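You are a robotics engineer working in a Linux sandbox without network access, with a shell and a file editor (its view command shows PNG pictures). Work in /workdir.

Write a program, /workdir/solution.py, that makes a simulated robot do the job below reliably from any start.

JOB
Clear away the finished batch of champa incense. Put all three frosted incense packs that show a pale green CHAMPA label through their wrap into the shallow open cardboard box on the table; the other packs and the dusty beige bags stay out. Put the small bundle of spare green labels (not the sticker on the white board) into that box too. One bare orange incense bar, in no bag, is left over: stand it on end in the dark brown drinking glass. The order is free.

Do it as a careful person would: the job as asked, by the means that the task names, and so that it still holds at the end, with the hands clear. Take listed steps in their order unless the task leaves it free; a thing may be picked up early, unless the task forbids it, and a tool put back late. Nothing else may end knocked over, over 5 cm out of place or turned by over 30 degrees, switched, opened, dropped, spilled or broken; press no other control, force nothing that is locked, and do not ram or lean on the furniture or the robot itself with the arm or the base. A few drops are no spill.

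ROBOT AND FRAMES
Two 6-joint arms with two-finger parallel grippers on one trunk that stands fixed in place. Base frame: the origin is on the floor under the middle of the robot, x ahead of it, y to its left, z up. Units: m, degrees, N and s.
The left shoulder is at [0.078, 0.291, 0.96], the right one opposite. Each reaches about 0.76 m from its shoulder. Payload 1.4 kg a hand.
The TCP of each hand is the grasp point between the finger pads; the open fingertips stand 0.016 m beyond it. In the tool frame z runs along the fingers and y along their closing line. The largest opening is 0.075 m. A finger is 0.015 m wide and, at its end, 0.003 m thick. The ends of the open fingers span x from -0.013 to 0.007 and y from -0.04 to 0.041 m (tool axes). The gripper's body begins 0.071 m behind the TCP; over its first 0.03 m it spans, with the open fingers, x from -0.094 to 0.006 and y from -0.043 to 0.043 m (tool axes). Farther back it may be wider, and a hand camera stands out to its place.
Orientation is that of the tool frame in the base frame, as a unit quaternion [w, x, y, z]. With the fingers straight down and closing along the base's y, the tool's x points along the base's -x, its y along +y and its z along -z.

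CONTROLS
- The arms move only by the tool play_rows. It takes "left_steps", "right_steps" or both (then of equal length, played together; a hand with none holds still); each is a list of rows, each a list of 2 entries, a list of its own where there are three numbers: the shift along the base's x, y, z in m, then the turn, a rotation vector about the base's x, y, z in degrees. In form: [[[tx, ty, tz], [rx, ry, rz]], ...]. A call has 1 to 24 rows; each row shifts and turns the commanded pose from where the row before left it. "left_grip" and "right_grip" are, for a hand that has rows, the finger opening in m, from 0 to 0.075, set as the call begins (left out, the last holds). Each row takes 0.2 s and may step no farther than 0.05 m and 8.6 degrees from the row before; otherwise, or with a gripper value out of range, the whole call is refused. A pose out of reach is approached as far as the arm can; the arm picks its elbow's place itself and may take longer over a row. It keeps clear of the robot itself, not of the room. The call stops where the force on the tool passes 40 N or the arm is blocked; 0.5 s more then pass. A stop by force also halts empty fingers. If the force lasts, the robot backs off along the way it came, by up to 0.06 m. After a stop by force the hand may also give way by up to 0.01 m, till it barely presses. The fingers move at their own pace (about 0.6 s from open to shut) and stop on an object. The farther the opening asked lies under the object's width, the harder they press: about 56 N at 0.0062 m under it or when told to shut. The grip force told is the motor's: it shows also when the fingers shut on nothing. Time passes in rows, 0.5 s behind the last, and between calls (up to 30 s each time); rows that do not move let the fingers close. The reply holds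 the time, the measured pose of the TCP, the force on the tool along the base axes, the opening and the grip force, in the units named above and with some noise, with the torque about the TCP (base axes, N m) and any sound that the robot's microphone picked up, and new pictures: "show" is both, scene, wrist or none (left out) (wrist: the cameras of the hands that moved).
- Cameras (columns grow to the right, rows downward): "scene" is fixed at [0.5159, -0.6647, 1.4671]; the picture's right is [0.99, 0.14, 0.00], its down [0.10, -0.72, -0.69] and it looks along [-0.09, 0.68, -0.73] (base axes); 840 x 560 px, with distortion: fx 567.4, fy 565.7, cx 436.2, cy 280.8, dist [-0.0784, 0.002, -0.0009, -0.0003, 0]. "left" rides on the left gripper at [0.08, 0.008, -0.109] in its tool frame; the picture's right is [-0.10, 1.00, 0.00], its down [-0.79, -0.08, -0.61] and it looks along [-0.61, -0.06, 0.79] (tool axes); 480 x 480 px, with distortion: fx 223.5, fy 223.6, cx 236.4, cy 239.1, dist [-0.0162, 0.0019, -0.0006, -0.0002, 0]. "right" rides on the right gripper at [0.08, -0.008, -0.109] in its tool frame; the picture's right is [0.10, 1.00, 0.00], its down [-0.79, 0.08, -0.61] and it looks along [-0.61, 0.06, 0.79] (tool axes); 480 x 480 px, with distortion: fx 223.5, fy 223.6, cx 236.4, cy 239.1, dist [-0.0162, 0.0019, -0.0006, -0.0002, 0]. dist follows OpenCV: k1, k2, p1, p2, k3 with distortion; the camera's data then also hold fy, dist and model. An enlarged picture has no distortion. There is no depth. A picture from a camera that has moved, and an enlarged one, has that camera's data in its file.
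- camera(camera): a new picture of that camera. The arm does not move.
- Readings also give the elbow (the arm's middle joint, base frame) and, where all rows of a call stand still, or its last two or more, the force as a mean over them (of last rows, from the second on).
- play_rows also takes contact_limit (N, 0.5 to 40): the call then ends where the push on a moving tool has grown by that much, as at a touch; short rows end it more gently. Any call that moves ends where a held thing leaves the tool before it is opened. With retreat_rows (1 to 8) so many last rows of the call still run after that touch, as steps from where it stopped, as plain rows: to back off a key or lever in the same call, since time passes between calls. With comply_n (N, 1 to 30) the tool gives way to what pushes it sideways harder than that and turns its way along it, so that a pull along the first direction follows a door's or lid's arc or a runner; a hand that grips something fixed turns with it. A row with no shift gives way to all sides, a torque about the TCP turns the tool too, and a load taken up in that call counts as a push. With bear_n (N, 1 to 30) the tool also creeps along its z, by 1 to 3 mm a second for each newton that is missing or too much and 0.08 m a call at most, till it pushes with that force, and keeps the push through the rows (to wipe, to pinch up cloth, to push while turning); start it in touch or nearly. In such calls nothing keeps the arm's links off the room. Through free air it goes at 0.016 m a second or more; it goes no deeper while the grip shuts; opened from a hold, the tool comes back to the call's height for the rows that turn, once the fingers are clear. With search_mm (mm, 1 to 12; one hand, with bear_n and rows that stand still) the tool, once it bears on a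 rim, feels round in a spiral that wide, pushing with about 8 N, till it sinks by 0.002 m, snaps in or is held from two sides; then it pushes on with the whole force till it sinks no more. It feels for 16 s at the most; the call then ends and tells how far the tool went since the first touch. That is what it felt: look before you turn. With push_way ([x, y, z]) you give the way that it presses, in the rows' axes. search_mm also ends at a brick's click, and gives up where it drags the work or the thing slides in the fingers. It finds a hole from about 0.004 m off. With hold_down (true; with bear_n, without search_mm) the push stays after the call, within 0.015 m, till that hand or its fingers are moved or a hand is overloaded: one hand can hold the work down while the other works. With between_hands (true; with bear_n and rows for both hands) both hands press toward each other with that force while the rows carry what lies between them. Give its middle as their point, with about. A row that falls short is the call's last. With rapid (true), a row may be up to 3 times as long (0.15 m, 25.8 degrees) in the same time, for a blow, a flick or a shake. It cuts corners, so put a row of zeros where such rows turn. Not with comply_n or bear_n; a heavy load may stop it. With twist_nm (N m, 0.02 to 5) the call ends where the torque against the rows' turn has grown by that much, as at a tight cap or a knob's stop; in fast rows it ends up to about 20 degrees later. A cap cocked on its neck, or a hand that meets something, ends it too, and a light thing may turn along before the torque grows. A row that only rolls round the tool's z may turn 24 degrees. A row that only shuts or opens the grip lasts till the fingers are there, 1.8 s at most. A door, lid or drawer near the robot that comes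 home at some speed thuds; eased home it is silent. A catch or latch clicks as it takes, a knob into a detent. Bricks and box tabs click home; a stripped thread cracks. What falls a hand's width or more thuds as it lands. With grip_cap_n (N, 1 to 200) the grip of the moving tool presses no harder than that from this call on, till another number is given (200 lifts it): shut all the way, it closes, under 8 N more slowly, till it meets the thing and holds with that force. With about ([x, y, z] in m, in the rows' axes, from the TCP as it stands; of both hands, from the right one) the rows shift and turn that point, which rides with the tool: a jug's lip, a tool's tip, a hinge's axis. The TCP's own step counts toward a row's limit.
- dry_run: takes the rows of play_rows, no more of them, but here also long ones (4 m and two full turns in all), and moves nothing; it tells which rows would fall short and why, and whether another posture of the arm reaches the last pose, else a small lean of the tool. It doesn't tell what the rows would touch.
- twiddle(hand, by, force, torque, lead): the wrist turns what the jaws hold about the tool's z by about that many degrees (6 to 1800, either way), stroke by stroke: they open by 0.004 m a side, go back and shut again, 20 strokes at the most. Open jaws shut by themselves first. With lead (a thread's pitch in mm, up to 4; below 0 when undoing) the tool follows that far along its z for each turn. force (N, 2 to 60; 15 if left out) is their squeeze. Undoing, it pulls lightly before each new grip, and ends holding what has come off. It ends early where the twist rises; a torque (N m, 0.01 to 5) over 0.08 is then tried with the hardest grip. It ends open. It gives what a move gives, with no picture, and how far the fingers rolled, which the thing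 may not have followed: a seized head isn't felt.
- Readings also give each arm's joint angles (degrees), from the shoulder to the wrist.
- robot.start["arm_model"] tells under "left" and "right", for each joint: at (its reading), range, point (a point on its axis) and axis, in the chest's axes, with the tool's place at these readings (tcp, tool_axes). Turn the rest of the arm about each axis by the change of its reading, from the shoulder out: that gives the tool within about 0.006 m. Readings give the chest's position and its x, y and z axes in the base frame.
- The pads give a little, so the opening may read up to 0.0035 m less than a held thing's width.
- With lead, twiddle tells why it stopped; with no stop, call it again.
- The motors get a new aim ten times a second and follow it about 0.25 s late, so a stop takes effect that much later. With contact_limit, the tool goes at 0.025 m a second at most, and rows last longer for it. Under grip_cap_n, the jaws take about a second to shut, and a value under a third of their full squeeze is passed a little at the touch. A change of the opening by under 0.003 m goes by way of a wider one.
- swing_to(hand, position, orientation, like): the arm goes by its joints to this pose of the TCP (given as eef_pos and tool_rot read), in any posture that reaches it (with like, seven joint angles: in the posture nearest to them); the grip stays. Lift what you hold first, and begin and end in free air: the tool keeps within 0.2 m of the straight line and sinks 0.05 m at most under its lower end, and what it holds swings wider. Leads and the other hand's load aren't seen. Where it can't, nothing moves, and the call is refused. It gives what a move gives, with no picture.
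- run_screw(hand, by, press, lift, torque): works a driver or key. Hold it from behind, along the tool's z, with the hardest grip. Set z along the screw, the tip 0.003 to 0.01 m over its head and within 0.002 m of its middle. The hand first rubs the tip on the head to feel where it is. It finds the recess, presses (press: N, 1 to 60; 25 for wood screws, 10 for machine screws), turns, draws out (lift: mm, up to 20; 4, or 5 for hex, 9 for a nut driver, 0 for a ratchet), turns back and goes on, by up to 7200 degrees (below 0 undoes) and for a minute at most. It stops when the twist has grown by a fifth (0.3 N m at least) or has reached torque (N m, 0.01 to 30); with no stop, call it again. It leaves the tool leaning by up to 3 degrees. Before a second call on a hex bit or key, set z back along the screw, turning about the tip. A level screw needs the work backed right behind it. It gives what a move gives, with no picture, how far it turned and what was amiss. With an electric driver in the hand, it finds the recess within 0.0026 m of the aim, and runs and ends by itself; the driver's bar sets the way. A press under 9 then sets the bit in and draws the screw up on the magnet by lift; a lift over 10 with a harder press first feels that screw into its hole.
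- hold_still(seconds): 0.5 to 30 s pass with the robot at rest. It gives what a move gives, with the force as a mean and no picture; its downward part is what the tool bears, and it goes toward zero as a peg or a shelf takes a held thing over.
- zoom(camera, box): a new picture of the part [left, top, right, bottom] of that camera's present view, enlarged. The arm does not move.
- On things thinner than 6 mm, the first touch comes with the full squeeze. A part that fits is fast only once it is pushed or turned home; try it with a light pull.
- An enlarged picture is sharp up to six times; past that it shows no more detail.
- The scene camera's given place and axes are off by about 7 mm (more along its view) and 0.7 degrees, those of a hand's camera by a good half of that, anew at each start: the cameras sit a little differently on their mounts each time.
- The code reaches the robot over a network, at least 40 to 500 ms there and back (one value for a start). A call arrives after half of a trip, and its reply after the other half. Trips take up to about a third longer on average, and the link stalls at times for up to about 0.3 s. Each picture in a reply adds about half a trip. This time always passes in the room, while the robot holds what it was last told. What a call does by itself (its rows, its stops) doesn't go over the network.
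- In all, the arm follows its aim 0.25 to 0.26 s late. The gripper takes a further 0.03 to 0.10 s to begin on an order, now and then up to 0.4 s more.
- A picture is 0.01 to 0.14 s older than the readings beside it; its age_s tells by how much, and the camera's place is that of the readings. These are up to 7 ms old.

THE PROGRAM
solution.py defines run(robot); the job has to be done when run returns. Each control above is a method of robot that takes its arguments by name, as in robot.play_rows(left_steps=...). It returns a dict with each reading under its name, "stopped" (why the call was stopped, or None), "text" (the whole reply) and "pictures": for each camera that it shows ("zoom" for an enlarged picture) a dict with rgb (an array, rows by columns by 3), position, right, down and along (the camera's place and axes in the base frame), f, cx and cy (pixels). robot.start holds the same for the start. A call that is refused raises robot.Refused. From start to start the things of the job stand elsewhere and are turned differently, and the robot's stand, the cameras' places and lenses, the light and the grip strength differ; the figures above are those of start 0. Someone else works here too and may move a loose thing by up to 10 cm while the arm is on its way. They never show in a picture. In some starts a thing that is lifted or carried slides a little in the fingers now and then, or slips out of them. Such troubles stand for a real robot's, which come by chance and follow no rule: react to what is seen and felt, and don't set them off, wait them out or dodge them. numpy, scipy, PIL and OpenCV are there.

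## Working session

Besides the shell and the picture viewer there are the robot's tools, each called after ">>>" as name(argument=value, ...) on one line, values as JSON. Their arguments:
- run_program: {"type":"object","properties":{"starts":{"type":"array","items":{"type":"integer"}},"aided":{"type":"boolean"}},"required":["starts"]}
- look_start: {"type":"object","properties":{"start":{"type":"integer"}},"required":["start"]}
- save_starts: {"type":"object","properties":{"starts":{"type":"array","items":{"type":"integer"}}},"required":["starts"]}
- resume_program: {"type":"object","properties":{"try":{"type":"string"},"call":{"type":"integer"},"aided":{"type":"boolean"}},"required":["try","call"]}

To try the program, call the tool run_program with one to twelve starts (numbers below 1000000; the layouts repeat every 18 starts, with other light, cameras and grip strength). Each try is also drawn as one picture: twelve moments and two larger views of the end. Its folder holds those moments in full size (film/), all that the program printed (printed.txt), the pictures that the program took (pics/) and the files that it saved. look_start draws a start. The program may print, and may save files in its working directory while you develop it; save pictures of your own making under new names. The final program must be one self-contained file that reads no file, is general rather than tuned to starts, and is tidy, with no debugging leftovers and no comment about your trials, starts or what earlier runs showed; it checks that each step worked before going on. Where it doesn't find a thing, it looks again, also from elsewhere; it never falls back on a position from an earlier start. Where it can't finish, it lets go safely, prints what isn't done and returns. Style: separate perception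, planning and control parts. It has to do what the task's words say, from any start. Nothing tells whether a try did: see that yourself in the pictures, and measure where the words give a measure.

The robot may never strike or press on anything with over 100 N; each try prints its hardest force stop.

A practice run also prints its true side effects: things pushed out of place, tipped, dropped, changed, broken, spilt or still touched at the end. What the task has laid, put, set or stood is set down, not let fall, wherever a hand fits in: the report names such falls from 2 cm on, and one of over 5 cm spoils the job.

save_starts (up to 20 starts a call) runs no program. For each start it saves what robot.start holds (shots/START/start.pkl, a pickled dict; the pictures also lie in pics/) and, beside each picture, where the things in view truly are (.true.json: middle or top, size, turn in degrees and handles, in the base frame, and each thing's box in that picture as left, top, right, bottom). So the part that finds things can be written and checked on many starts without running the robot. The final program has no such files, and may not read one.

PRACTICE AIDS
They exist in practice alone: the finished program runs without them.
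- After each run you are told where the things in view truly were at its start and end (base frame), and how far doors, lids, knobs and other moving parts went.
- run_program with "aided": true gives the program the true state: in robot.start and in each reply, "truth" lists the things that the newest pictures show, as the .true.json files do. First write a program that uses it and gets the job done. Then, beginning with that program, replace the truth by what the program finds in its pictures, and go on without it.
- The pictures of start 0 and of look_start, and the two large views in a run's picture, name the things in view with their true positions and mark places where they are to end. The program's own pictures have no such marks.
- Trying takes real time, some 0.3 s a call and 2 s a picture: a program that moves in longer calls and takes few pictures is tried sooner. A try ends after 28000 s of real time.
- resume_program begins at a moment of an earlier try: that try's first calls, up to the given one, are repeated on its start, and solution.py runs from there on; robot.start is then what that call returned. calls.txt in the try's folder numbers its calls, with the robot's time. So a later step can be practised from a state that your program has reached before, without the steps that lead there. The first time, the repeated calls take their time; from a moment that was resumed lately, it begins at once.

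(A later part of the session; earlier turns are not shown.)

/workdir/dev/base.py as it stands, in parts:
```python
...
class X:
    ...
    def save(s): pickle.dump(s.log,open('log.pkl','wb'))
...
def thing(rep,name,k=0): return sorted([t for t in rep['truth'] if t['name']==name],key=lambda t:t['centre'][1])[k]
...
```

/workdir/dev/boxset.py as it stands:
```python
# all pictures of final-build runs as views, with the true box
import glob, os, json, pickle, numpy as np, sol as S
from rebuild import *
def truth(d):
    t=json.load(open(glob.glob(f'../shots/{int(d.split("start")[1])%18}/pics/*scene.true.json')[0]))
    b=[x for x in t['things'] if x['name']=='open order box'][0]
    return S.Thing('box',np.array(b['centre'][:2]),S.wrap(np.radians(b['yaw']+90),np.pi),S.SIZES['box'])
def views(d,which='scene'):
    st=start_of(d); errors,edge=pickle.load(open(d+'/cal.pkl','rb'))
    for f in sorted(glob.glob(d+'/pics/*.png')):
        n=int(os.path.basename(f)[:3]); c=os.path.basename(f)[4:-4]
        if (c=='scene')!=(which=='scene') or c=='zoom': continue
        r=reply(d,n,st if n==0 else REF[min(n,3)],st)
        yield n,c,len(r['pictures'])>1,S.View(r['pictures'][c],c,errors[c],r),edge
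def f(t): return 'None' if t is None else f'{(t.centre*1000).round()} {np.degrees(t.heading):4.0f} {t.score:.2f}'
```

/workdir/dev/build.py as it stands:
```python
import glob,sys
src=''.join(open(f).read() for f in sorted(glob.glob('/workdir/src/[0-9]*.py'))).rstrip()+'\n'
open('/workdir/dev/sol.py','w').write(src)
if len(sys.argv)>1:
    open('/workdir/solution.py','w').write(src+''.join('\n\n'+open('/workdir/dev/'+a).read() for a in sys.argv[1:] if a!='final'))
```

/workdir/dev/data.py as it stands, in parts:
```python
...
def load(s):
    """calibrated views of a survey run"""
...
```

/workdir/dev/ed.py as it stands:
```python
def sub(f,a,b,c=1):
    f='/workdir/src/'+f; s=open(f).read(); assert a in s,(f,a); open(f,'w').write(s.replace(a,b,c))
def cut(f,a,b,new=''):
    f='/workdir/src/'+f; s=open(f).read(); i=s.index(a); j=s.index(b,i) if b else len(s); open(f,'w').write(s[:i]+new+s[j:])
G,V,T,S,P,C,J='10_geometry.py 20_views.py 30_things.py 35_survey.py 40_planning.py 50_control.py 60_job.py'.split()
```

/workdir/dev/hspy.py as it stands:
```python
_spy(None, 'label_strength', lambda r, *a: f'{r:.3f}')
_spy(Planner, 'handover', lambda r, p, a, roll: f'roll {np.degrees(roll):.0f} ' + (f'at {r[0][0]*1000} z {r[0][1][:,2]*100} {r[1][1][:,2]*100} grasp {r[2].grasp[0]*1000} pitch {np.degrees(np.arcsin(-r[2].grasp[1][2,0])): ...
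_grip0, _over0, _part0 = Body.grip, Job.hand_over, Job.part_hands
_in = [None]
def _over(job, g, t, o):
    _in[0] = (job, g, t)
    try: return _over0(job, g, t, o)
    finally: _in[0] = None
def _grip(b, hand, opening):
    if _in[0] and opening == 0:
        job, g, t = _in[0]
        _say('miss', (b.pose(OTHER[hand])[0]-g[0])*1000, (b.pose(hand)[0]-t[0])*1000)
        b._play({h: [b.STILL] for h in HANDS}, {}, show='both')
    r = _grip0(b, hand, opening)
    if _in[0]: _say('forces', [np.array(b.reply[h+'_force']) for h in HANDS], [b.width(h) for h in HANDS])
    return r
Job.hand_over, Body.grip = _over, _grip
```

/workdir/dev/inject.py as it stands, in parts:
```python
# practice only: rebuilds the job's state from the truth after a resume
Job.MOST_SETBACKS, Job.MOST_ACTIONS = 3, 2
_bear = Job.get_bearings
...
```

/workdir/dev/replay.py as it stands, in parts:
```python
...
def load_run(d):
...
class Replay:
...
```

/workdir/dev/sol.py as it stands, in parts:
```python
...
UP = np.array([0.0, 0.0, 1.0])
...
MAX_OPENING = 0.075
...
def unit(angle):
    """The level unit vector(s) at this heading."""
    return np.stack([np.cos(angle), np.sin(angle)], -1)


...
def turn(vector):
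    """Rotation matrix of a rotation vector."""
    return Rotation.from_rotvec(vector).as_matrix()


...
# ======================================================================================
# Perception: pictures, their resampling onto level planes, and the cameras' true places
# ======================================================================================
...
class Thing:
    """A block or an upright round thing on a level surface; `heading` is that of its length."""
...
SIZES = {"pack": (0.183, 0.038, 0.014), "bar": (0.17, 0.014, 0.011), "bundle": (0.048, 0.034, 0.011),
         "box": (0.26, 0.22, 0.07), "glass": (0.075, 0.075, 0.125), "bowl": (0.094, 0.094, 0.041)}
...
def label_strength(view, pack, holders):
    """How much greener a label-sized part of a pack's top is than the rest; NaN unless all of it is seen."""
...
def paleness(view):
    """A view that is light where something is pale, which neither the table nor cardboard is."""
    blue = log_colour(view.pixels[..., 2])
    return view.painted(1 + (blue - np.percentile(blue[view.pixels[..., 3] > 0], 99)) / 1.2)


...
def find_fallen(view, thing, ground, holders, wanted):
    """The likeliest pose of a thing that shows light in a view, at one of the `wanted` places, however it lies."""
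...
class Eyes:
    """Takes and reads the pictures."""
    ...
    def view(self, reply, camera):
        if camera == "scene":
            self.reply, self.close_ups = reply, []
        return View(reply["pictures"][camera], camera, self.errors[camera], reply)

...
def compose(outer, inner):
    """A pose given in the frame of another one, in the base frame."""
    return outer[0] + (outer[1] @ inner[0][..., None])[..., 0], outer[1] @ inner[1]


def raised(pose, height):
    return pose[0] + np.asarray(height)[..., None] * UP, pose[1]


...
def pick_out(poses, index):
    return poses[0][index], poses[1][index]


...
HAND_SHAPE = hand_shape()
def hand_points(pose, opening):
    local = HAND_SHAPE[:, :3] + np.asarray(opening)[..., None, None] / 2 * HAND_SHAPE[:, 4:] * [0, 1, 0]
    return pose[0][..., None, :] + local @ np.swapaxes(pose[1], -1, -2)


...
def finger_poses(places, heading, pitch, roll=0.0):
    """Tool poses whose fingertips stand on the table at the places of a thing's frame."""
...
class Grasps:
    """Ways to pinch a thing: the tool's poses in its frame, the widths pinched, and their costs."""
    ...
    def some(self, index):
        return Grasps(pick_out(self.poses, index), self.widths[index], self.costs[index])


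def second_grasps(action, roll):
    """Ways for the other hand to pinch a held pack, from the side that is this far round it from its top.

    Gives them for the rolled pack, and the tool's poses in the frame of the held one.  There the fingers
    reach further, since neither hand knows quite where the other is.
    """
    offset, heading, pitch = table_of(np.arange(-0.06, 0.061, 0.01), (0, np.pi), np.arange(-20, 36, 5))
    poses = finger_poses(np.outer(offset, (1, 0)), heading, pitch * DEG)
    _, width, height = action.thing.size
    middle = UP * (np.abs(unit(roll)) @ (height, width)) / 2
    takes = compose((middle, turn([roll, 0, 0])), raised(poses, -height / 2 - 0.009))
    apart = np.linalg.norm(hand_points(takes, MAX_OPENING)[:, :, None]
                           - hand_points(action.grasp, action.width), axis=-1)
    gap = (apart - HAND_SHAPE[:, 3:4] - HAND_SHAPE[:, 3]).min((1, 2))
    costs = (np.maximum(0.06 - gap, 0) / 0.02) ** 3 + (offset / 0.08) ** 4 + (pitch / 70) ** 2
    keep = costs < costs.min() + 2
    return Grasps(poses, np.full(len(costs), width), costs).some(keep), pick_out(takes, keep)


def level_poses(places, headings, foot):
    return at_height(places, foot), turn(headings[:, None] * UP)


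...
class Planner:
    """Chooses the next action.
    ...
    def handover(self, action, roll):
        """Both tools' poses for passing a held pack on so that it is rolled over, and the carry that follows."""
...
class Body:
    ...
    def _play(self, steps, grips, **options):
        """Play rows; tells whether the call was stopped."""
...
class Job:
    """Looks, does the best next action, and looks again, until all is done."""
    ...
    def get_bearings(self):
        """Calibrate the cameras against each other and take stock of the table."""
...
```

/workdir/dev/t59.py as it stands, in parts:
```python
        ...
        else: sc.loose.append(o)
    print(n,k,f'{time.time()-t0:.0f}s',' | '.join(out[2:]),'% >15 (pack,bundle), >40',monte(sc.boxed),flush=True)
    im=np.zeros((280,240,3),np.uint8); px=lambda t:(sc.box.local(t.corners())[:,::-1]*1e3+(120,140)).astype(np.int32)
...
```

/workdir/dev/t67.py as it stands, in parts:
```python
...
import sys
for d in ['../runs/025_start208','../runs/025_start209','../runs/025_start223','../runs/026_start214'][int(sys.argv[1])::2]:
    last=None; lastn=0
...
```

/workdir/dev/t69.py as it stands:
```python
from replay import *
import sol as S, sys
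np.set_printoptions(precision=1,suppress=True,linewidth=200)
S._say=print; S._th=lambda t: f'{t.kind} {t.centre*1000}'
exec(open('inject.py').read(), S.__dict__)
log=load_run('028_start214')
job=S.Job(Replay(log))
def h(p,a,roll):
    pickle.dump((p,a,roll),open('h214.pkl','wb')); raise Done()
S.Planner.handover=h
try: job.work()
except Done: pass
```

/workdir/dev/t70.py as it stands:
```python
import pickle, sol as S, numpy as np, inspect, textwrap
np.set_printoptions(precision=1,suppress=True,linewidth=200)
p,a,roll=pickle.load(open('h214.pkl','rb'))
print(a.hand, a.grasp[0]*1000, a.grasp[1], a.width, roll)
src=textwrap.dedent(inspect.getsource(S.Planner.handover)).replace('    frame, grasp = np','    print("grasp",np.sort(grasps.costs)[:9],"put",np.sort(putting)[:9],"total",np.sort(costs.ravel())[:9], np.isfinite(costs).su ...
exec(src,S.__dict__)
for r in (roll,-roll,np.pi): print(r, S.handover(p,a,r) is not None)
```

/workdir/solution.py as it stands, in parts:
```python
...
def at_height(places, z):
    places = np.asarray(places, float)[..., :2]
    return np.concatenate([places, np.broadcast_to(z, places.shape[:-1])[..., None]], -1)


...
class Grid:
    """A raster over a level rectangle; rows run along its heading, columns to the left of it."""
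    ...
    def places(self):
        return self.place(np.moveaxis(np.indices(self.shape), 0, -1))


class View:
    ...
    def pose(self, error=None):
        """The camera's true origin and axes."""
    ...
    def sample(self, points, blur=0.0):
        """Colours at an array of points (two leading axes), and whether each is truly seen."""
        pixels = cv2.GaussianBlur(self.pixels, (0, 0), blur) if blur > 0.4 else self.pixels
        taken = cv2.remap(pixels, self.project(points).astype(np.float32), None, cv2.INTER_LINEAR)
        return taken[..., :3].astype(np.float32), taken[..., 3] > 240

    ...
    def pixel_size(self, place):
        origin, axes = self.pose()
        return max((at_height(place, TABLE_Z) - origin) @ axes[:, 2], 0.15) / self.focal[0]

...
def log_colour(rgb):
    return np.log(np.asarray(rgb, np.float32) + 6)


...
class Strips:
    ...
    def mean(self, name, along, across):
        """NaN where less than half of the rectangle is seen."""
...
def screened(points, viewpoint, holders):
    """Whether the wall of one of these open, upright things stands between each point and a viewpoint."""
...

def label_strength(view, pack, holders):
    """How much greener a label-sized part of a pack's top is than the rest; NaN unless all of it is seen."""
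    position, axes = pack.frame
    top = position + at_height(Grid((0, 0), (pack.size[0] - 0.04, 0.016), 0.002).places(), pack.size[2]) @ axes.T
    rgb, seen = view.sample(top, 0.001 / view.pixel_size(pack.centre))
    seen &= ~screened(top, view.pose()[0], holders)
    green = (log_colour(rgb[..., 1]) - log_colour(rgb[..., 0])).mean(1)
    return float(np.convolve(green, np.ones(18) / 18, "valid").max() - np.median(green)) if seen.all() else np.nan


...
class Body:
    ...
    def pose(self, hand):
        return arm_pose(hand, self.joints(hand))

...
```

```bash
cd /workdir/dev; python - <<'E'
from ed import *
cut(P,'    _, width, height = action.thing.size\n    middle = UP * (np.abs','def level_poses','''    _, width, height = action.thing.size
    upright, pinched = np.abs(unit(roll)) @ [(height, width), (width, height)]
    takes = compose((UP * upright / 2, turn([roll, 0, 0])), raised(poses, -height / 2 - 0.009))
    apart = np.linalg.norm(hand_points(takes, MAX_OPENING)[:, :, None] - hand_points(action.grasp, pinched), axis=-1)
    gap = (apart - HAND_SHAPE[:, 3:4] - HAND_SHAPE[:, 3]).min((1, 2))
    costs = (np.maximum(0.06 - gap, 0) / 0.02) ** 3 + (offset / 0.08) ** 4 + (pitch / 70) ** 2
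    keep = np.argsort(costs)[:80]
    return Grasps(poses, np.full(len(costs), width), costs).some(keep), pick_out(takes, keep)


''')
E
python build.py; python t70.py; cat > t71.py <<'E'
import pickle, sol as S, numpy as np, inspect, textwrap, sys, time
np.set_printoptions(precision=1,suppress=True,linewidth=200)
p,a,roll=pickle.load(open('h214.pkl','rb'))
src=textwrap.dedent(inspect.getsource(S.Planner.handover)).replace('    taken = ','    print(f"grasp {grasps.costs[grasp]:.1f} (least {grasps.costs.min():.1f}) put {putting[grasp]-grasps.costs[grasp]:.1f} (least both {putting.min():.1f}) total {costs.min():.1f} n {np.isfinite(costs).sum()}",end=" ")\n    taken = ')
exec(src,S.__dict__)
for r in (90,-90,180):
  for pitch,off in ((-9,0.0),(3,0),(3,0.024),(21,0),(21,-0.024),(21,0.024),(39,0.012)):
    g=S.pick_out(S.finger_poses(np.array([[off,0]]),np.zeros(1),np.radians([pitch])),0)
    print(r,pitch,off,end=': '); t0=time.time()
    x=S.handover(p,S.replace(a,hand=sys.argv[1],grasp=g),np.radians(r)); print(x is not None, f'{time.time()-t0:.0f}s',flush=True)
E
(python t71.py left > o0.txt 2>&1 & python t71.py right > o1.txt 2>&1; wait); cat o0.txt o1.txt
```

```text
right [29.1 -0.  16.4] [[ 0.9 -0.  -0.4]
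 [-0.  -1.   0. ]
 [-0.4  0.  -0.9]] 0.038 1.5707963267948966
giver [1.8 2.3 2.9 4.6]
grasp [1.5 1.9 2.3 2.7 3.  3.  3.5 3.7 3.8] put [3.3 4.  5.2 5.6 6.2 6.5 7.  7.4 8. ] total [5.8 6.2 6.2 6.3 6.4 6.5 6.5 6.6 6.8] 7365
1.5707963267948966 True
giver [1.8 2.3 2.9 4.6]
grasp [1.5 1.9 2.3 2.7 3.  3.  3.5 3.7 3.8] put [3.3 4.  5.2 5.6 6.2 6.5 7.  7.4 8. ] total [5.1 5.1 5.2 5.5 5.6 5.6 5.6 5.7 5.7] 1074
-1.5707963267948966 True
giver [1.8 2.3 2.9 4.6]
grasp [0.2 0.2 0.2 0.2 0.2 0.2 0.2 0.2 0.2] put [0.5 0.5 0.5 0.6 0.6 0.6 0.6 0.7 0.8] total [6.5 6.5 6.7 6.8 6.8 6.8 6.9 7.  7. ] 57
3.141592653589793 True
90 -9 0.0: grasp 0.7 (least 0.4) put 0.3 (least both 1.0) total 2.4 n 7082 True 2s
90 3 0: grasp 1.9 (least 1.2) put 0.3 (least both 2.3) total 3.6 n 8010 True 2s
90 3 0.024: grasp 1.4 (least 0.8) put 0.2 (least both 1.1) total 2.8 n 8166 True 2s
90 21 0: grasp 10.2 (least 7.0) put 0.3 (least both 9.7) total 11.7 n 11885 False 2s
90 21 -0.024: grasp 3.0 (least 1.5) put 0.3 (least both 3.3) total 5.5 n 12268 True 2s
90 21 0.024: grasp 8.7 (least 7.9) put 0.2 (least both 8.7) total 10.0 n 12134 False 2s
90 39 0.012: grasp 3.6 (least 2.7) put 0.3 (least both 3.9) total 6.0 n 14910 True 2s
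-90 -9 0.0: grasp 1.3 (least 0.4) put 0.3 (least both 1.0) total 3.7 n 661 True 1s
-90 3 0: grasp 5.2 (least 1.2) put 0.3 (least both 2.3) total 7.6 n 729 True 2s
-90 3 0.024: grasp 1.1 (least 0.8) put 0.2 (least both 1.1) total 3.2 n 962 True 2s
-90 21 0: grasp 9.4 (least 7.0) put 0.3 (least both 9.7) total 11.5 n 653 False 1s
-90 21 -0.024: grasp 3.0 (least 1.5) put 0.3 (least both 3.3) total 5.3 n 550 True 2s
-90 21 0.024: grasp 8.4 (least 7.9) put 0.3 (least both 8.7) total 10.8 n 619 False 1s
-90 39 0.012: grasp 3.6 (least 2.7) put 0.3 (least both 3.9) total 6.4 n 406 True 1s
180 -9 0.0: grasp 0.9 (least 0.5) put 0.2 (least both 0.8) total 5.0 n 124 True 1s
180 3 0: grasp 1.4 (least 0.7) put 0.3 (least both 0.9) total 5.9 n 39 True 1s
180 3 0.024: grasp 0.5 (least 0.2) put 0.5 (least both 0.4) total 5.2 n 37 True 1s
180 21 0: grasp 1.0 (least 0.7) put 0.3 (least both 0.9) total 4.9 n 263 True 2s
180 21 -0.024: grasp 0.4 (least 0.2) put 0.3 (least both 0.4) total 4.2 n 166 True 2s
180 21 0.024: grasp 0.4 (least 0.2) put 0.2 (least both 0.4) total 4.4 n 251 True 1s
180 39 0.012: grasp 2.2 (least 1.6) put 0.3 (least both 1.9) total 5.6 n 642 True 2s
90 -9 0.0: grasp 0.7 (least 0.4) put 0.4 (least both 1.1) total 8.3 n 457 True 1s
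90 3 0: grasp 1.9 (least 1.2) put 0.4 (least both 2.3) total 9.1 n 511 True 1s
90 3 0.024: grasp 1.7 (least 0.8) put 0.2 (least both 1.6) total 8.4 n 649 True 1s
90 21 0: grasp 9.4 (least 7.0) put 0.4 (least both 9.7) total 11.4 n 704 False 1s
90 21 -0.024: grasp 3.0 (least 1.5) put 0.4 (least both 3.3) total 5.1 n 845 True 1s
90 21 0.024: grasp 8.7 (least 7.9) put 0.2 (least both 8.8) total 15.6 n 375 False 1s
90 39 0.012: grasp 3.6 (least 2.7) put 0.4 (least both 4.0) total 5.9 n 640 True 1s
-90 -9 0.0: grasp 0.7 (least 0.4) put 0.4 (least both 1.1) total 2.5 n 6384 True 2s
-90 3 0: grasp 1.9 (least 1.2) put 0.4 (least both 2.3) total 3.7 n 5428 True 1s
-90 3 0.024: grasp 1.4 (least 0.8) put 0.2 (least both 1.6) total 3.0 n 7216 True 2s
-90 21 0: grasp 10.2 (least 7.0) put 0.4 (least both 9.7) total 11.8 n 9381 False 1s
-90 21 -0.024: grasp 3.0 (least 1.5) put 0.4 (least both 3.3) total 6.4 n 8140 True 2s
-90 21 0.024: grasp 8.7 (least 7.9) put 0.2 (least both 8.8) total 10.1 n 9159 False 1s
-90 39 0.012: grasp 3.6 (least 2.7) put 0.4 (least both 4.0) total 6.0 n 9994 True 2s
180 -9 0.0: grasp 1.4 (least 0.5) put 2.6 (least both 0.8) total 6.6 n 142 True 1s
180 3 0: grasp 3.3 (least 0.7) put 0.4 (least both 1.0) total 7.9 n 25 True 1s
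180 3 0.024: grasp 0.5 (least 0.2) put 2.8 (least both 0.5) total 7.2 n 25 True 1s
180 21 0: grasp 1.9 (least 0.7) put 0.4 (least both 1.0) total 6.2 n 94 True 1s
180 21 -0.024: grasp 0.7 (least 0.2) put 2.6 (least both 0.5) total 7.0 n 58 True 1s
180 21 0.024: grasp 0.5 (least 0.2) put 0.4 (least both 0.6) total 4.7 n 91 True 1s
180 39 0.012: grasp 2.2 (least 1.6) put 0.2 (least both 1.9) total 6.0 n 360 True 1s
```

```bash
cd /workdir/dev; sed -i 's/Job.MOST_SETBACKS, Job.MOST_ACTIONS = 3, 2/Job.MOST_SETBACKS, Job.MOST_ACTIONS = 3, 1/' inject.py; python build.py log.py inject.py hspy.py; python -m py_compile ../solution.py
```

```text
(no output)
```

>>> resume_program(try="026_start214", call=105, aided=true)

```text
start 214: the program ran to its end; ended at 416 s after 36 calls; force stops 0; side effects: none; picture: runs/029_start214/film.png
truly, at the start (base frame, m): incense bar middle [0.406, 0.079, 0.755], turned 94.0 degrees; tumbler top [0.638, -0.094, 0.754], turned 174.0 degrees; incense pack middle [0.428, 0.165, 0.757], turned -96.0 degrees; order box top [0.445, -0.099, 0.754], turned 11.0 degrees; incense pack middle [0.436, 0.201, 0.758], turned -97.0 degrees; bundle of champa labels middle [0.582, 0.188, 0.755], turned -35.0 degrees; incense pack middle [0.422, 0.242, 0.757], turned -97.0 degrees; tape strip middle [0.25, 0.029, 0.75], turned -84.0 degrees; tape strip middle [0.25, 0.085, 0.75], turned -90.0 degrees; open order box middle [0.445, -0.099, 0.785], turned 11.0 degrees; incense pack middle [0.415, 0.313, 0.757], turned -107.0 degrees; label slip middle [0.479, 0.115, 0.751]; incense pack middle [0.419, 0.352, 0.763], turned -106.0 degrees; incense pack middle [0.415, 0.392, 0.761], turned -106.0 degrees; dark brown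 glass tumbler middle [0.638, -0.094, 0.813], turned 174.0 degrees; packing tape roll middle [0.387, -0.421, 0.774], turned -90.0 degrees
truly, at the end (base frame, m): incense bar middle [0.648, -0.083, 0.839], turned 97.0 degrees; tumbler top [0.638, -0.094, 0.754], turned 174.0 degrees; incense pack middle [0.417, -0.097, 0.761], turned -169.0 degrees; order box top [0.448, -0.103, 0.754], turned 11.0 degrees; incense pack middle [0.481, -0.11, 0.762], turned 11.0 degrees; bundle of champa labels middle [0.583, 0.188, 0.755], turned -34.0 degrees; incense pack middle [0.422, 0.244, 0.757], turned -98.0 degrees; packing tape roll middle [0.387, -0.421, 0.774], turned -90.0 degrees; sealed bundle of cellophane bags middle [0.404, 0.471, 0.752]; incense pack middle [0.415, 0.392, 0.761], turned -106.0 degrees; incense pack middle [0.419, 0.352, 0.763], turned -106.0 degrees; incense pack middle [0.415, 0.313, 0.757], turned -107.0 degrees; new cellophane bag middle [0.438, -0.625, 0.75]; mobile phone middle [0.525, -0.515, 0.754], turned -82.0 degrees; new cellophane bag middle [0.438, -0.705, 0.75]
Not done: pack.
Not done: bundle.
```

```bash
cd /workdir; cut -c1-220 runs/029_start214/trace.txt | sed -n '/next_action/,$p'; ls runs/029_start214/pics | grep png | tr '\n' ' '
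```

```text
next_action ==== put pack [395. 105.] 168 s0.39 F right pitch 21 at [367. 111. 766.] open 70 to [ 483. -130.  770.] cost 0.9
   #9 right rows 18 wall 32/133 t 352.2 p [367. 107. 843.] F [-5. -7.  0.] w 0.0699  
locate n 65 shift [ 4. -1. -4.] own [-0.3, 0.4, 0.1, -0.8, 0.1, -0.7]
find_holders box [444. -95.] -78 s0.64 glass [636. -90.] 0 s0.55
   #10 right rows 3 wall 6/140 t 355.1 p [366. 109. 808.] F [-0. -0.  2.] w 0.0699  
confirm pack [395. 105.] 168 s0.39 F | wrist: pack [365.  78.] -12 s0.31 like -0.06 0.90
   #11 right rows 2 wall 4/144 t 356.9 p [366. 109. 802.] F [ 0. -1.  2.] w 0.0699  
   #12 right rows 4 wall 7/151 t 358.4 p [362. 105. 792.] F [-3. -6. -1.] w 0.0699 stopped in row 2 (right hand): the force on the tool changed by as much as was asked; the  
   #13 right rows 4 wall 14/165 t 360.8 p [366. 112. 769.] F [-2. -3.  3.] w 0.07  
touch_down height -4.3 off [ 1.  3. -4.]
   #14 right rows 1 wall 1/166 t 362.2 p [366. 112. 769.] F [1. 2. 4.] w 0.0156  
label_strength 0.038
new_goal ==== put pack [395. 105.] 168 s0.39 F left pitch 35 at [460.  91. 765.] open 70 to [464. -37. 769.] cost 0.4
handover roll 90 at [ 354. -103.  910.] z [ -6.  79. -61.] [ 28. -72. -63.] grasp [-67.  -0.  15.] pitch 35
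   #15 right rows 4 wall 9/177 t 365.6 p [364. 110. 843.] F [-2. -6. -3.] w 0.0156  
   #16 right rows 14 wall 24/202 t 369.6 p [ 361. -165.  964.] F [ 3. -1. -0.] w 0.0156  
   #17 left rows 21 wall 38/240 t 374.9 p [ 391.   20. 1004.] F [-0. -0.  2.] w 0.074  
   #18 right rows 3 wall 7/247 t 376.2 p [ 361. -150.  952.] F [ 4. -2. -0.] w 0.0156  
   #19 right rows 4 wall 7/254 t 377.8 p [ 357. -102.  922.] F [-0.  0.  1.] w 0.0156  
   #20 left rows 2 wall 5/259 t 379.0 p [393.   7. 987.] F [-2.  2. -1.] w 0.074  
   #21 left rows 5 wall 9/268 t 380.8 p [415. -35. 949.] F [-3.  2.  0.] w 0.074  
miss [1. 1. 7.] [-1.  2.  1.]
   #22 left rows 1 wall 3/270 t 381.7 p [415. -35. 949.] F [-2.  3. -1.] w 0.074  
   #23 left rows 1 wall 1/272 t 383.3 p [417. -38. 953.] F [-2.  2.  1.] w 0.0334  
forces [array([-2.,  2.,  1.]), array([ 0., -1.,  1.])] [0.0334, 0.0156]
   #24 right rows 1 wall 1/273 t 384.7 p [ 356. -102.  921.] F [ 0. -1.  1.] w 0.0746  
forces [array([-2.,  2., -0.]), array([ 0., -1.,  1.])] [0.0334, 0.0746]
   #25 right rows 6 wall 11/283 t 386.7 p [ 359. -164.  969.] F [-1.  2. -2.] w 0.0746  
   #26 left rows 6 wall 11/294 t 388.8 p [ 392.   20. 1000.] F [ 2. -2.  0.] w 0.0334  
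   #27 right rows 11 wall 19/314 t 392.2 p [ 242. -439. 1009.] F [ 3. -1.  2.] w 0.0746  
   #28 left rows 2 wall 5/319 t 393.5 p [ 388.   22. 1002.] F [ 2. -1. -2.] w 0.0334  
   #29 left rows 13 wall 24/343 t 397.3 p [464. -38. 873.] F [-4.  4. -0.] w 0.0334  
find_holders box [444. -95.] -78 s0.64 glass [636. -90.] 0 s0.46
locate n 44 shift [ 3.  3. -0.] own [-0.1, 0.2, -0.5, 0.5, 1.3, 0.5]
   #30 left rows 2 wall 4/349 t 399.9 p [464. -41. 867.] F [ 1. -0.  1.] w 0.0334  
   #31 left rows 11 wall 37/386 t 405.0 p [469. -45. 778.] F [ 0.  0. -1.] w 0.0334 stopped in row 10 (left hand): the force on the tool changed by as much as was asked; the  
   #32 left rows 4 wall 14/400 t 407.2 p [471. -51. 775.] F [-3.  3. 11.] w 0.0334  
touch_down height 0.9 off [ 5. -8.  1.]
   #33 left rows 2 wall 6/406 t 408.4 p [469. -50. 777.] F [-1.  0.  0.] w 0.0334  
   #34 left rows 1 wall 1/407 t 409.6 p [469. -50. 777.] F [-4.  2.  0.] w 0.0455  
   #35 left rows 4 wall 8/414 t 411.1 p [464. -47. 882.] F [-0. -0. -2.] w 0.0455  
   #36 left rows 16 wall 27/442 t 415.6 p [ 250.  443. 1002.] F [1. 1. 1.] w 0.0455  
find_holders box [446. -99.] -78 s0.67 glass [636. -90.] 0 s0.55
covers_box_floor 0.6548094373865698
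find_holders box [446. -99.] -78 s0.68 glass [636. -90.] 0 s0.55
survey box [446. -99.] -78 s0.68 | glass [636. -90.] 0 s0.55 | bowl [ 386. -429.] 0 s0.88 | bowl [605. 292.] 0 s0.83 | pack [421. 245.] -7 s0.77 | bundle [580. 189.] 56 s0.94
134_scene.png 135_left.png 135_right.png 135_scene.png 136_left.png 136_right.png 137_left.png 137_right.png 138_scene.png 139_zoom.png 140_zoom.png 141_zoom.png 142_zoom.png 144_right.png 144_scene.png 145_right.png 145_scene.png 158_left.png 158_right.png 158_scene.png 163_scene.png 165_left.png 165_scene.png 172_scene.png 
```

```bash
cd /workdir; python - <<'E'
from PIL import Image
d='runs/029_start214/pics/'
o=lambda n: Image.open(d+n).convert('RGB')
W=Image.new('RGB',(1440,960))
W.paste(o('138_scene.png').crop((380,180,560,360)).resize((480,480),Image.LANCZOS),(0,0))
W.paste(o('158_scene.png').crop((200,60,560,420)).resize((480,480),Image.LANCZOS),(480,0))
W.paste(o('172_scene.png').crop((260,200,500,440)).resize((480,480),Image.LANCZOS),(960,0))
W.paste(o('158_left.png'),(0,480));W.paste(o('158_right.png'),(480,480));W.paste(o('165_left.png'),(960,480))
W.save('pics/v.png')
E
```

```text
(no output)
```

View /workdir/pics/v.png

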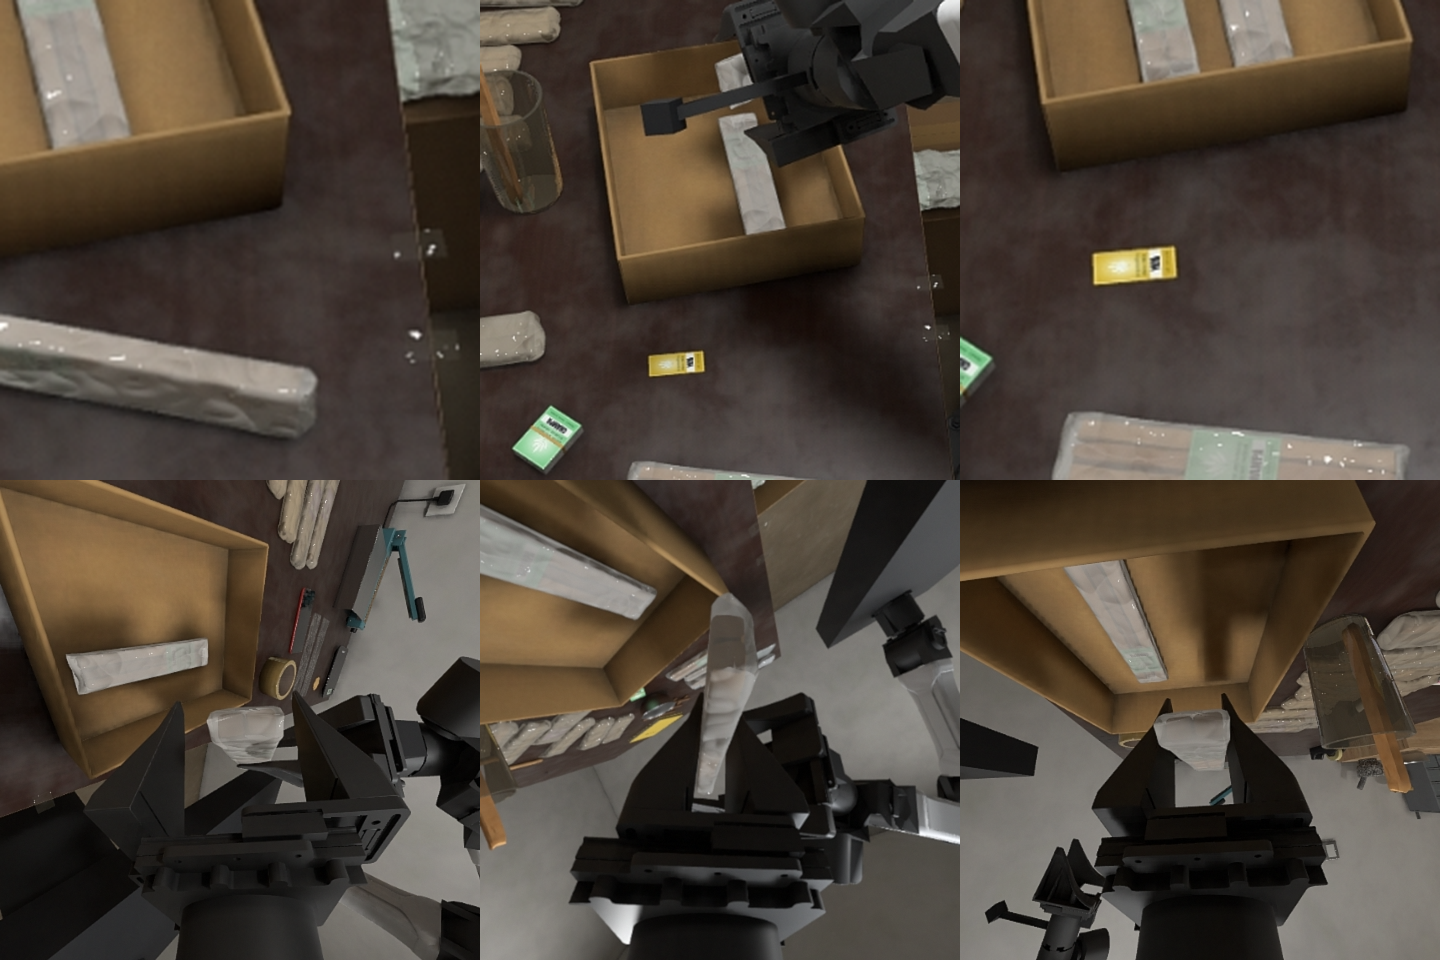

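```bash
cd /workdir/dev; cat > t72.py <<'E'
from replay import *
import boxset as B
import sol as S
np.set_printoptions(precision=3,suppress=True,linewidth=200)
def test(name,v,c):
    c=np.array(c); th=S.Thing('pack',c,0,S.SIZES['pack'])
    far=S.Thing('box',np.array([2.,2]),0,S.SIZES['box'])
    t=S.find_fallen(S.paleness(v),th,lambda at: np.full(at.shape[:-1],S.TABLE_Z),(far,),lambda p: np.linalg.norm(p-c,axis=-1)<0.025)
    if t is None: print(name,None); return
    print(name,B.f(t),np.array([S.label_strength(v,S.replace(t,size=(*t.size[:2],h)),(far,)) for h in (0.02,0.014,0.009,0.004,0.0,-0.004)]),flush=True)
for run,ns,c in (('028_start214',None,(0.398,0.104)),('029_start214',None,(0.398,0.104)),('027_start218',None,(0.509,0.059))):
    log=load_run(run); job=S.Job(Replay(log))
    if '214' in run: job.body._play({h: [job.body.STILL] for h in S.HANDS}, {}, show='both')
    S.Eyes.survey=lambda *a,**k: None
    job.get_bearings()
    L=[(n,r) for n,(nm,k,r) in enumerate(log) if list(r.get('pictures',{}))==['scene']]
    for n,r in (L[:2] if '214' in run else L[2:5]): test(f'{run} {n}',job.eyes.view(r,'scene'),c)
for d,c,lo,hi in (('../runs/025_start223',(0.407,0.139),55,62),('../runs/026_start214',(0.398,0.104),100,112)):
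    for n,cam,both,v,e in B.views(d):
        if lo<=n<=hi and not both: test(f'{d} {n}',v,c)
E
python t72.py
```

```text
028_start214 0 [395. 105.]  168 0.38 [0.029 0.036 0.04  0.043 0.039 0.031]
028_start214 4 [395. 105.]  168 0.39 [0.03  0.035 0.041 0.046 0.041 0.034]
029_start214 0 [395. 105.]  168 0.39 [0.031 0.038 0.045 0.048 0.045 0.034]
029_start214 4 [395. 105.]  168 0.39 [0.032 0.038 0.043 0.047 0.044 0.035]
027_start218 34 [508.  48.]   49 0.42 [0.006 0.009 0.01  0.008 0.006 0.005]
027_start218 46 [508.  48.]   49 0.42 [0.008 0.009 0.01  0.008 0.006 0.004]
027_start218 65 [508.  48.]   49 0.42 [0.007 0.008 0.009 0.007 0.005 0.003]
../runs/025_start223 60 [418. 117.]    6 0.18 [0.052 0.052 0.053 0.052 0.053 0.053]
../runs/026_start214 103 [386. 121.]   15 0.47 [0.064 0.074 0.077 0.078 0.079 0.081]
../runs/026_start214 112 [400. 102.]  167 0.39 [0.03  0.036 0.042 0.04  0.035 0.027]
```

```bash
cd /workdir/dev; python - <<'E'
from ed import *
sub(P,'costs = (np.maximum(0.06 - gap, 0) / 0.02) ** 3 + (offset','costs = (np.maximum(0.055 - gap, 0) / 0.02) ** 3 + (offset')
cut(T,'def label_strength','    green = (log_colour(rgb[..., 1]) - log_colour(rgb[..., 0])).mean(1)\n    return float(np.convolve','''def label_strength(view, pack, holders):
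    """How much greener a label-sized part of a pack looks than the rest; NaN unless all of it is seen."""
    position, axes = pack.frame
    strip = position + at_height(Grid((0, 0), (pack.size[0] - 0.04, 0.016), 0.002).places(), 0.009) @ axes.T
    rgb, seen = view.sample(strip, 0.001 / view.pixel_size(pack.centre))
    seen &= ~screened(strip, view.pose()[0], holders)
''')
E
python build.py; python build.py log.py inject.py hspy.py; python -m py_compile ../solution.py; cat slip.py
```

```text
# practice only: lets go of the held thing at a random moment of some carries
_rng = np.random.default_rng()
_left = [2]; _plan = [None]
_carry0, _play0 = Job.carry, Body._play
def _carry(job, hand):
    first = job.held.hover > 0
    _plan[0] = None
    if first and _left[0] and _rng.random() < (0.15 if job.held.thing.fallen else 0.55 if job.held.kind == 'put' else 0.2):
        _plan[0] = dict(call=int(_rng.choice([1, 1, 1, 1, 1, 2])), n=0)
    try: return _carry0(job, hand)
    finally: _plan[0] = None
def _play(body, steps, grips, **o):
    p = _plan[0]
    if p is None: return _play0(body, steps, grips, **o)
    p['n'] += 1
    if p['n'] - 1 != p['call']: return _play0(body, steps, grips, **o)
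    (hand, rows), = steps.items(); _plan[0] = None; _left[0] -= 1
    k = int(_rng.integers(1, max(2, len(rows) - 1)))
    _play0(body, {hand: rows[:k]}, {})
    _say('#### INJECT call', p['call'], 'row', k, 'of', len(rows))
    _play0(body, {hand: rows[k:k + 2] or [Body.STILL]}, {hand: min(body.width(hand) + 0.012, 0.075)})
    _play0(body, {hand: [Body.STILL]}, {hand: 0.0})
    raise Trouble('it has slipped from the fingers')
Job.carry, Body._play = _carry, _play
Job.MOST_SETBACKS = 6
Job.MOST_ACTIONS = 18
```

>>> resume_program(try="025_start223", call=66, aided=true)

```text
start 223: the program ran to its end; ended at 270 s after 26 calls; force stops 0; side effects: pack champa tipped; picture: runs/030_start223/film.png
truly, at the start (base frame, m): incense bar middle [0.304, 0.036, 0.755], turned 2.0 degrees; tumbler top [0.631, -0.11, 0.754], turned 118.0 degrees; incense pack middle [0.428, 0.115, 0.757], turned -96.0 degrees; order box top [0.392, -0.246, 0.754], turned 19.0 degrees; incense pack middle [0.436, 0.151, 0.758], turned -97.0 degrees; bundle of champa labels middle [0.613, 0.139, 0.755], turned 158.0 degrees; incense pack middle [0.422, 0.192, 0.757], turned -97.0 degrees; tape strip middle [0.25, 0.035, 0.75], turned -90.0 degrees; open order box middle [0.392, -0.246, 0.785], turned 19.0 degrees; tape strip middle [0.25, -0.021, 0.75], turned -84.0 degrees; label slip middle [0.479, 0.065, 0.751]; incense pack middle [0.415, 0.263, 0.757], turned -107.0 degrees; incense pack middle [0.419, 0.302, 0.763], turned -106.0 degrees; dark brown glass tumbler middle [0.631, -0.11, 0.813], turned 118.0 degrees; incense pack middle [0.415, 0.342, 0.761], turned -106.0 degrees; packing tape roll middle [0.387, -0.471, 0.774], turned -90.0 degrees
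truly, at the end (base frame, m): incense bar middle [0.637, -0.111, 0.839], turned -42.0 degrees; tumbler top [0.631, -0.11, 0.754], turned 118.0 degrees; incense pack middle [0.414, -0.218, 0.761], turned 20.0 degrees; order box top [0.391, -0.246, 0.754], turned 19.0 degrees; incense pack middle [0.362, -0.247, 0.762], turned 18.0 degrees; bundle of champa labels middle [0.613, 0.139, 0.755], turned 158.0 degrees; incense pack middle [0.422, 0.193, 0.757], turned -96.0 degrees; packing tape roll middle [0.387, -0.471, 0.774], turned -90.0 degrees; new cellophane bag middle [0.399, 0.427, 0.755]; sealed bundle of cellophane bags middle [0.404, 0.421, 0.752]; crumpled empty bag middle [0.398, 0.552, 0.762]; incense pack middle [0.415, 0.342, 0.761], turned -106.0 degrees; incense pack middle [0.419, 0.302, 0.763], turned -106.0 degrees; crumpled empty bag middle [0.459, 0.482, 0.757]; open order box middle [0.391, -0.246, 0.785], turned 19.0 degrees; incense pack middle [0.415, 0.263, 0.757], turned -107.0 degrees
Not done: pack.
Not done: bundle.
```

```bash
cd /workdir; cut -c1-220 runs/030_start223/trace.txt | grep -v '^   #' | sed -n '/injected/,$p'; cd dev; sed -i 's/028_start214/030_start223/; s/h214/h223/' t69.py; python t69.py | tail -1; sed 's/h214/h223/' t70.py > t70b.py; python t70b.py
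```

```text
injected pack [422. 192.] -4 s0.70 | bundle [608. 139.] 67 s0.57 | pack [405. 139.] 2 s0.62 F boxed pack [ 362. -247.] 108 s1.00 z755 tilt 0
next_action ==== put pack [405. 139.] 2 s0.62 F right pitch 27 at [375. 137. 766.] open 54 to [ 407. -196.  770.] cost 1.4
locate n 74 shift [ 1. -1. -5.] own [0.1, 0.5, 0.2, -0.5, 1.0, -0.2]
find_holders box [ 392. -247.] -71 s0.68 glass [ 630. -110.] 0 s0.68
confirm pack [405. 139.] 2 s0.62 F | wrist: None like 0.81 0.95
touch_down height 0.8 off [-1. -1.  1.]
label_strength 0.002
handover roll 180 NONE
find_holders box [ 393. -247.] -71 s0.36 glass [ 630. -110.] 0 s0.70
locate n 35 shift [5. 4. 0.] own [0.2, 0.1, -0.3, -1.0, -0.4, 0.1]
touch_down height 1.8 off [-1. -0.  2.]
find_holders box [ 393. -247.] -70 s0.87 glass [ 630. -110.] 0 s0.68
covers_box_floor 0.7603448275862069
find_holders box [ 393. -247.] -71 s0.87 glass [ 630. -110.] 0 s0.68
survey box [ 393. -247.] -71 s0.87 | glass [ 630. -110.] 0 s0.68 | bowl [ 387. -481.] 0 s0.88 | bowl [607. 238.] 0 s0.86 | bundle [608. 139.] 67 s0.57 | pack [422. 192.] -3 s0.70
injected pack [421.8 191.9] | bundle [608.  139.4] | pack [405.3 138.2] boxed pack [ 362. -247.]
right [-29.9   0.   16.1] [[-0.9 -0.   0.5]
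 [-0.   1.   0. ]
 [-0.5  0.  -0.9]] 0.038 3.141592653589793
giver [1.8 2.3 3.  4.6]
grasp [0.1 0.1 0.1 0.1 0.1 0.1 0.1 0.1 0.1] put [1.  1.1 1.1 1.1 1.5 1.8 3.  3.7 5.7] total [inf inf inf inf inf inf inf inf inf] 0
3.141592653589793 False
giver [1.8 2.3 3.  4.6]
grasp [0.1 0.1 0.1 0.1 0.1 0.1 0.1 0.1 0.1] put [1.  1.1 1.1 1.1 1.5 1.8 3.  3.7 5.7] total [inf inf inf inf inf inf inf inf inf] 0
-3.141592653589793 False
giver [1.8 2.3 3.  4.6]
grasp [0.1 0.1 0.1 0.1 0.1 0.1 0.1 0.1 0.1] put [1.  1.1 1.1 1.1 1.5 1.8 3.  3.7 5.7] total [inf inf inf inf inf inf inf inf inf] 0
3.141592653589793 False
```

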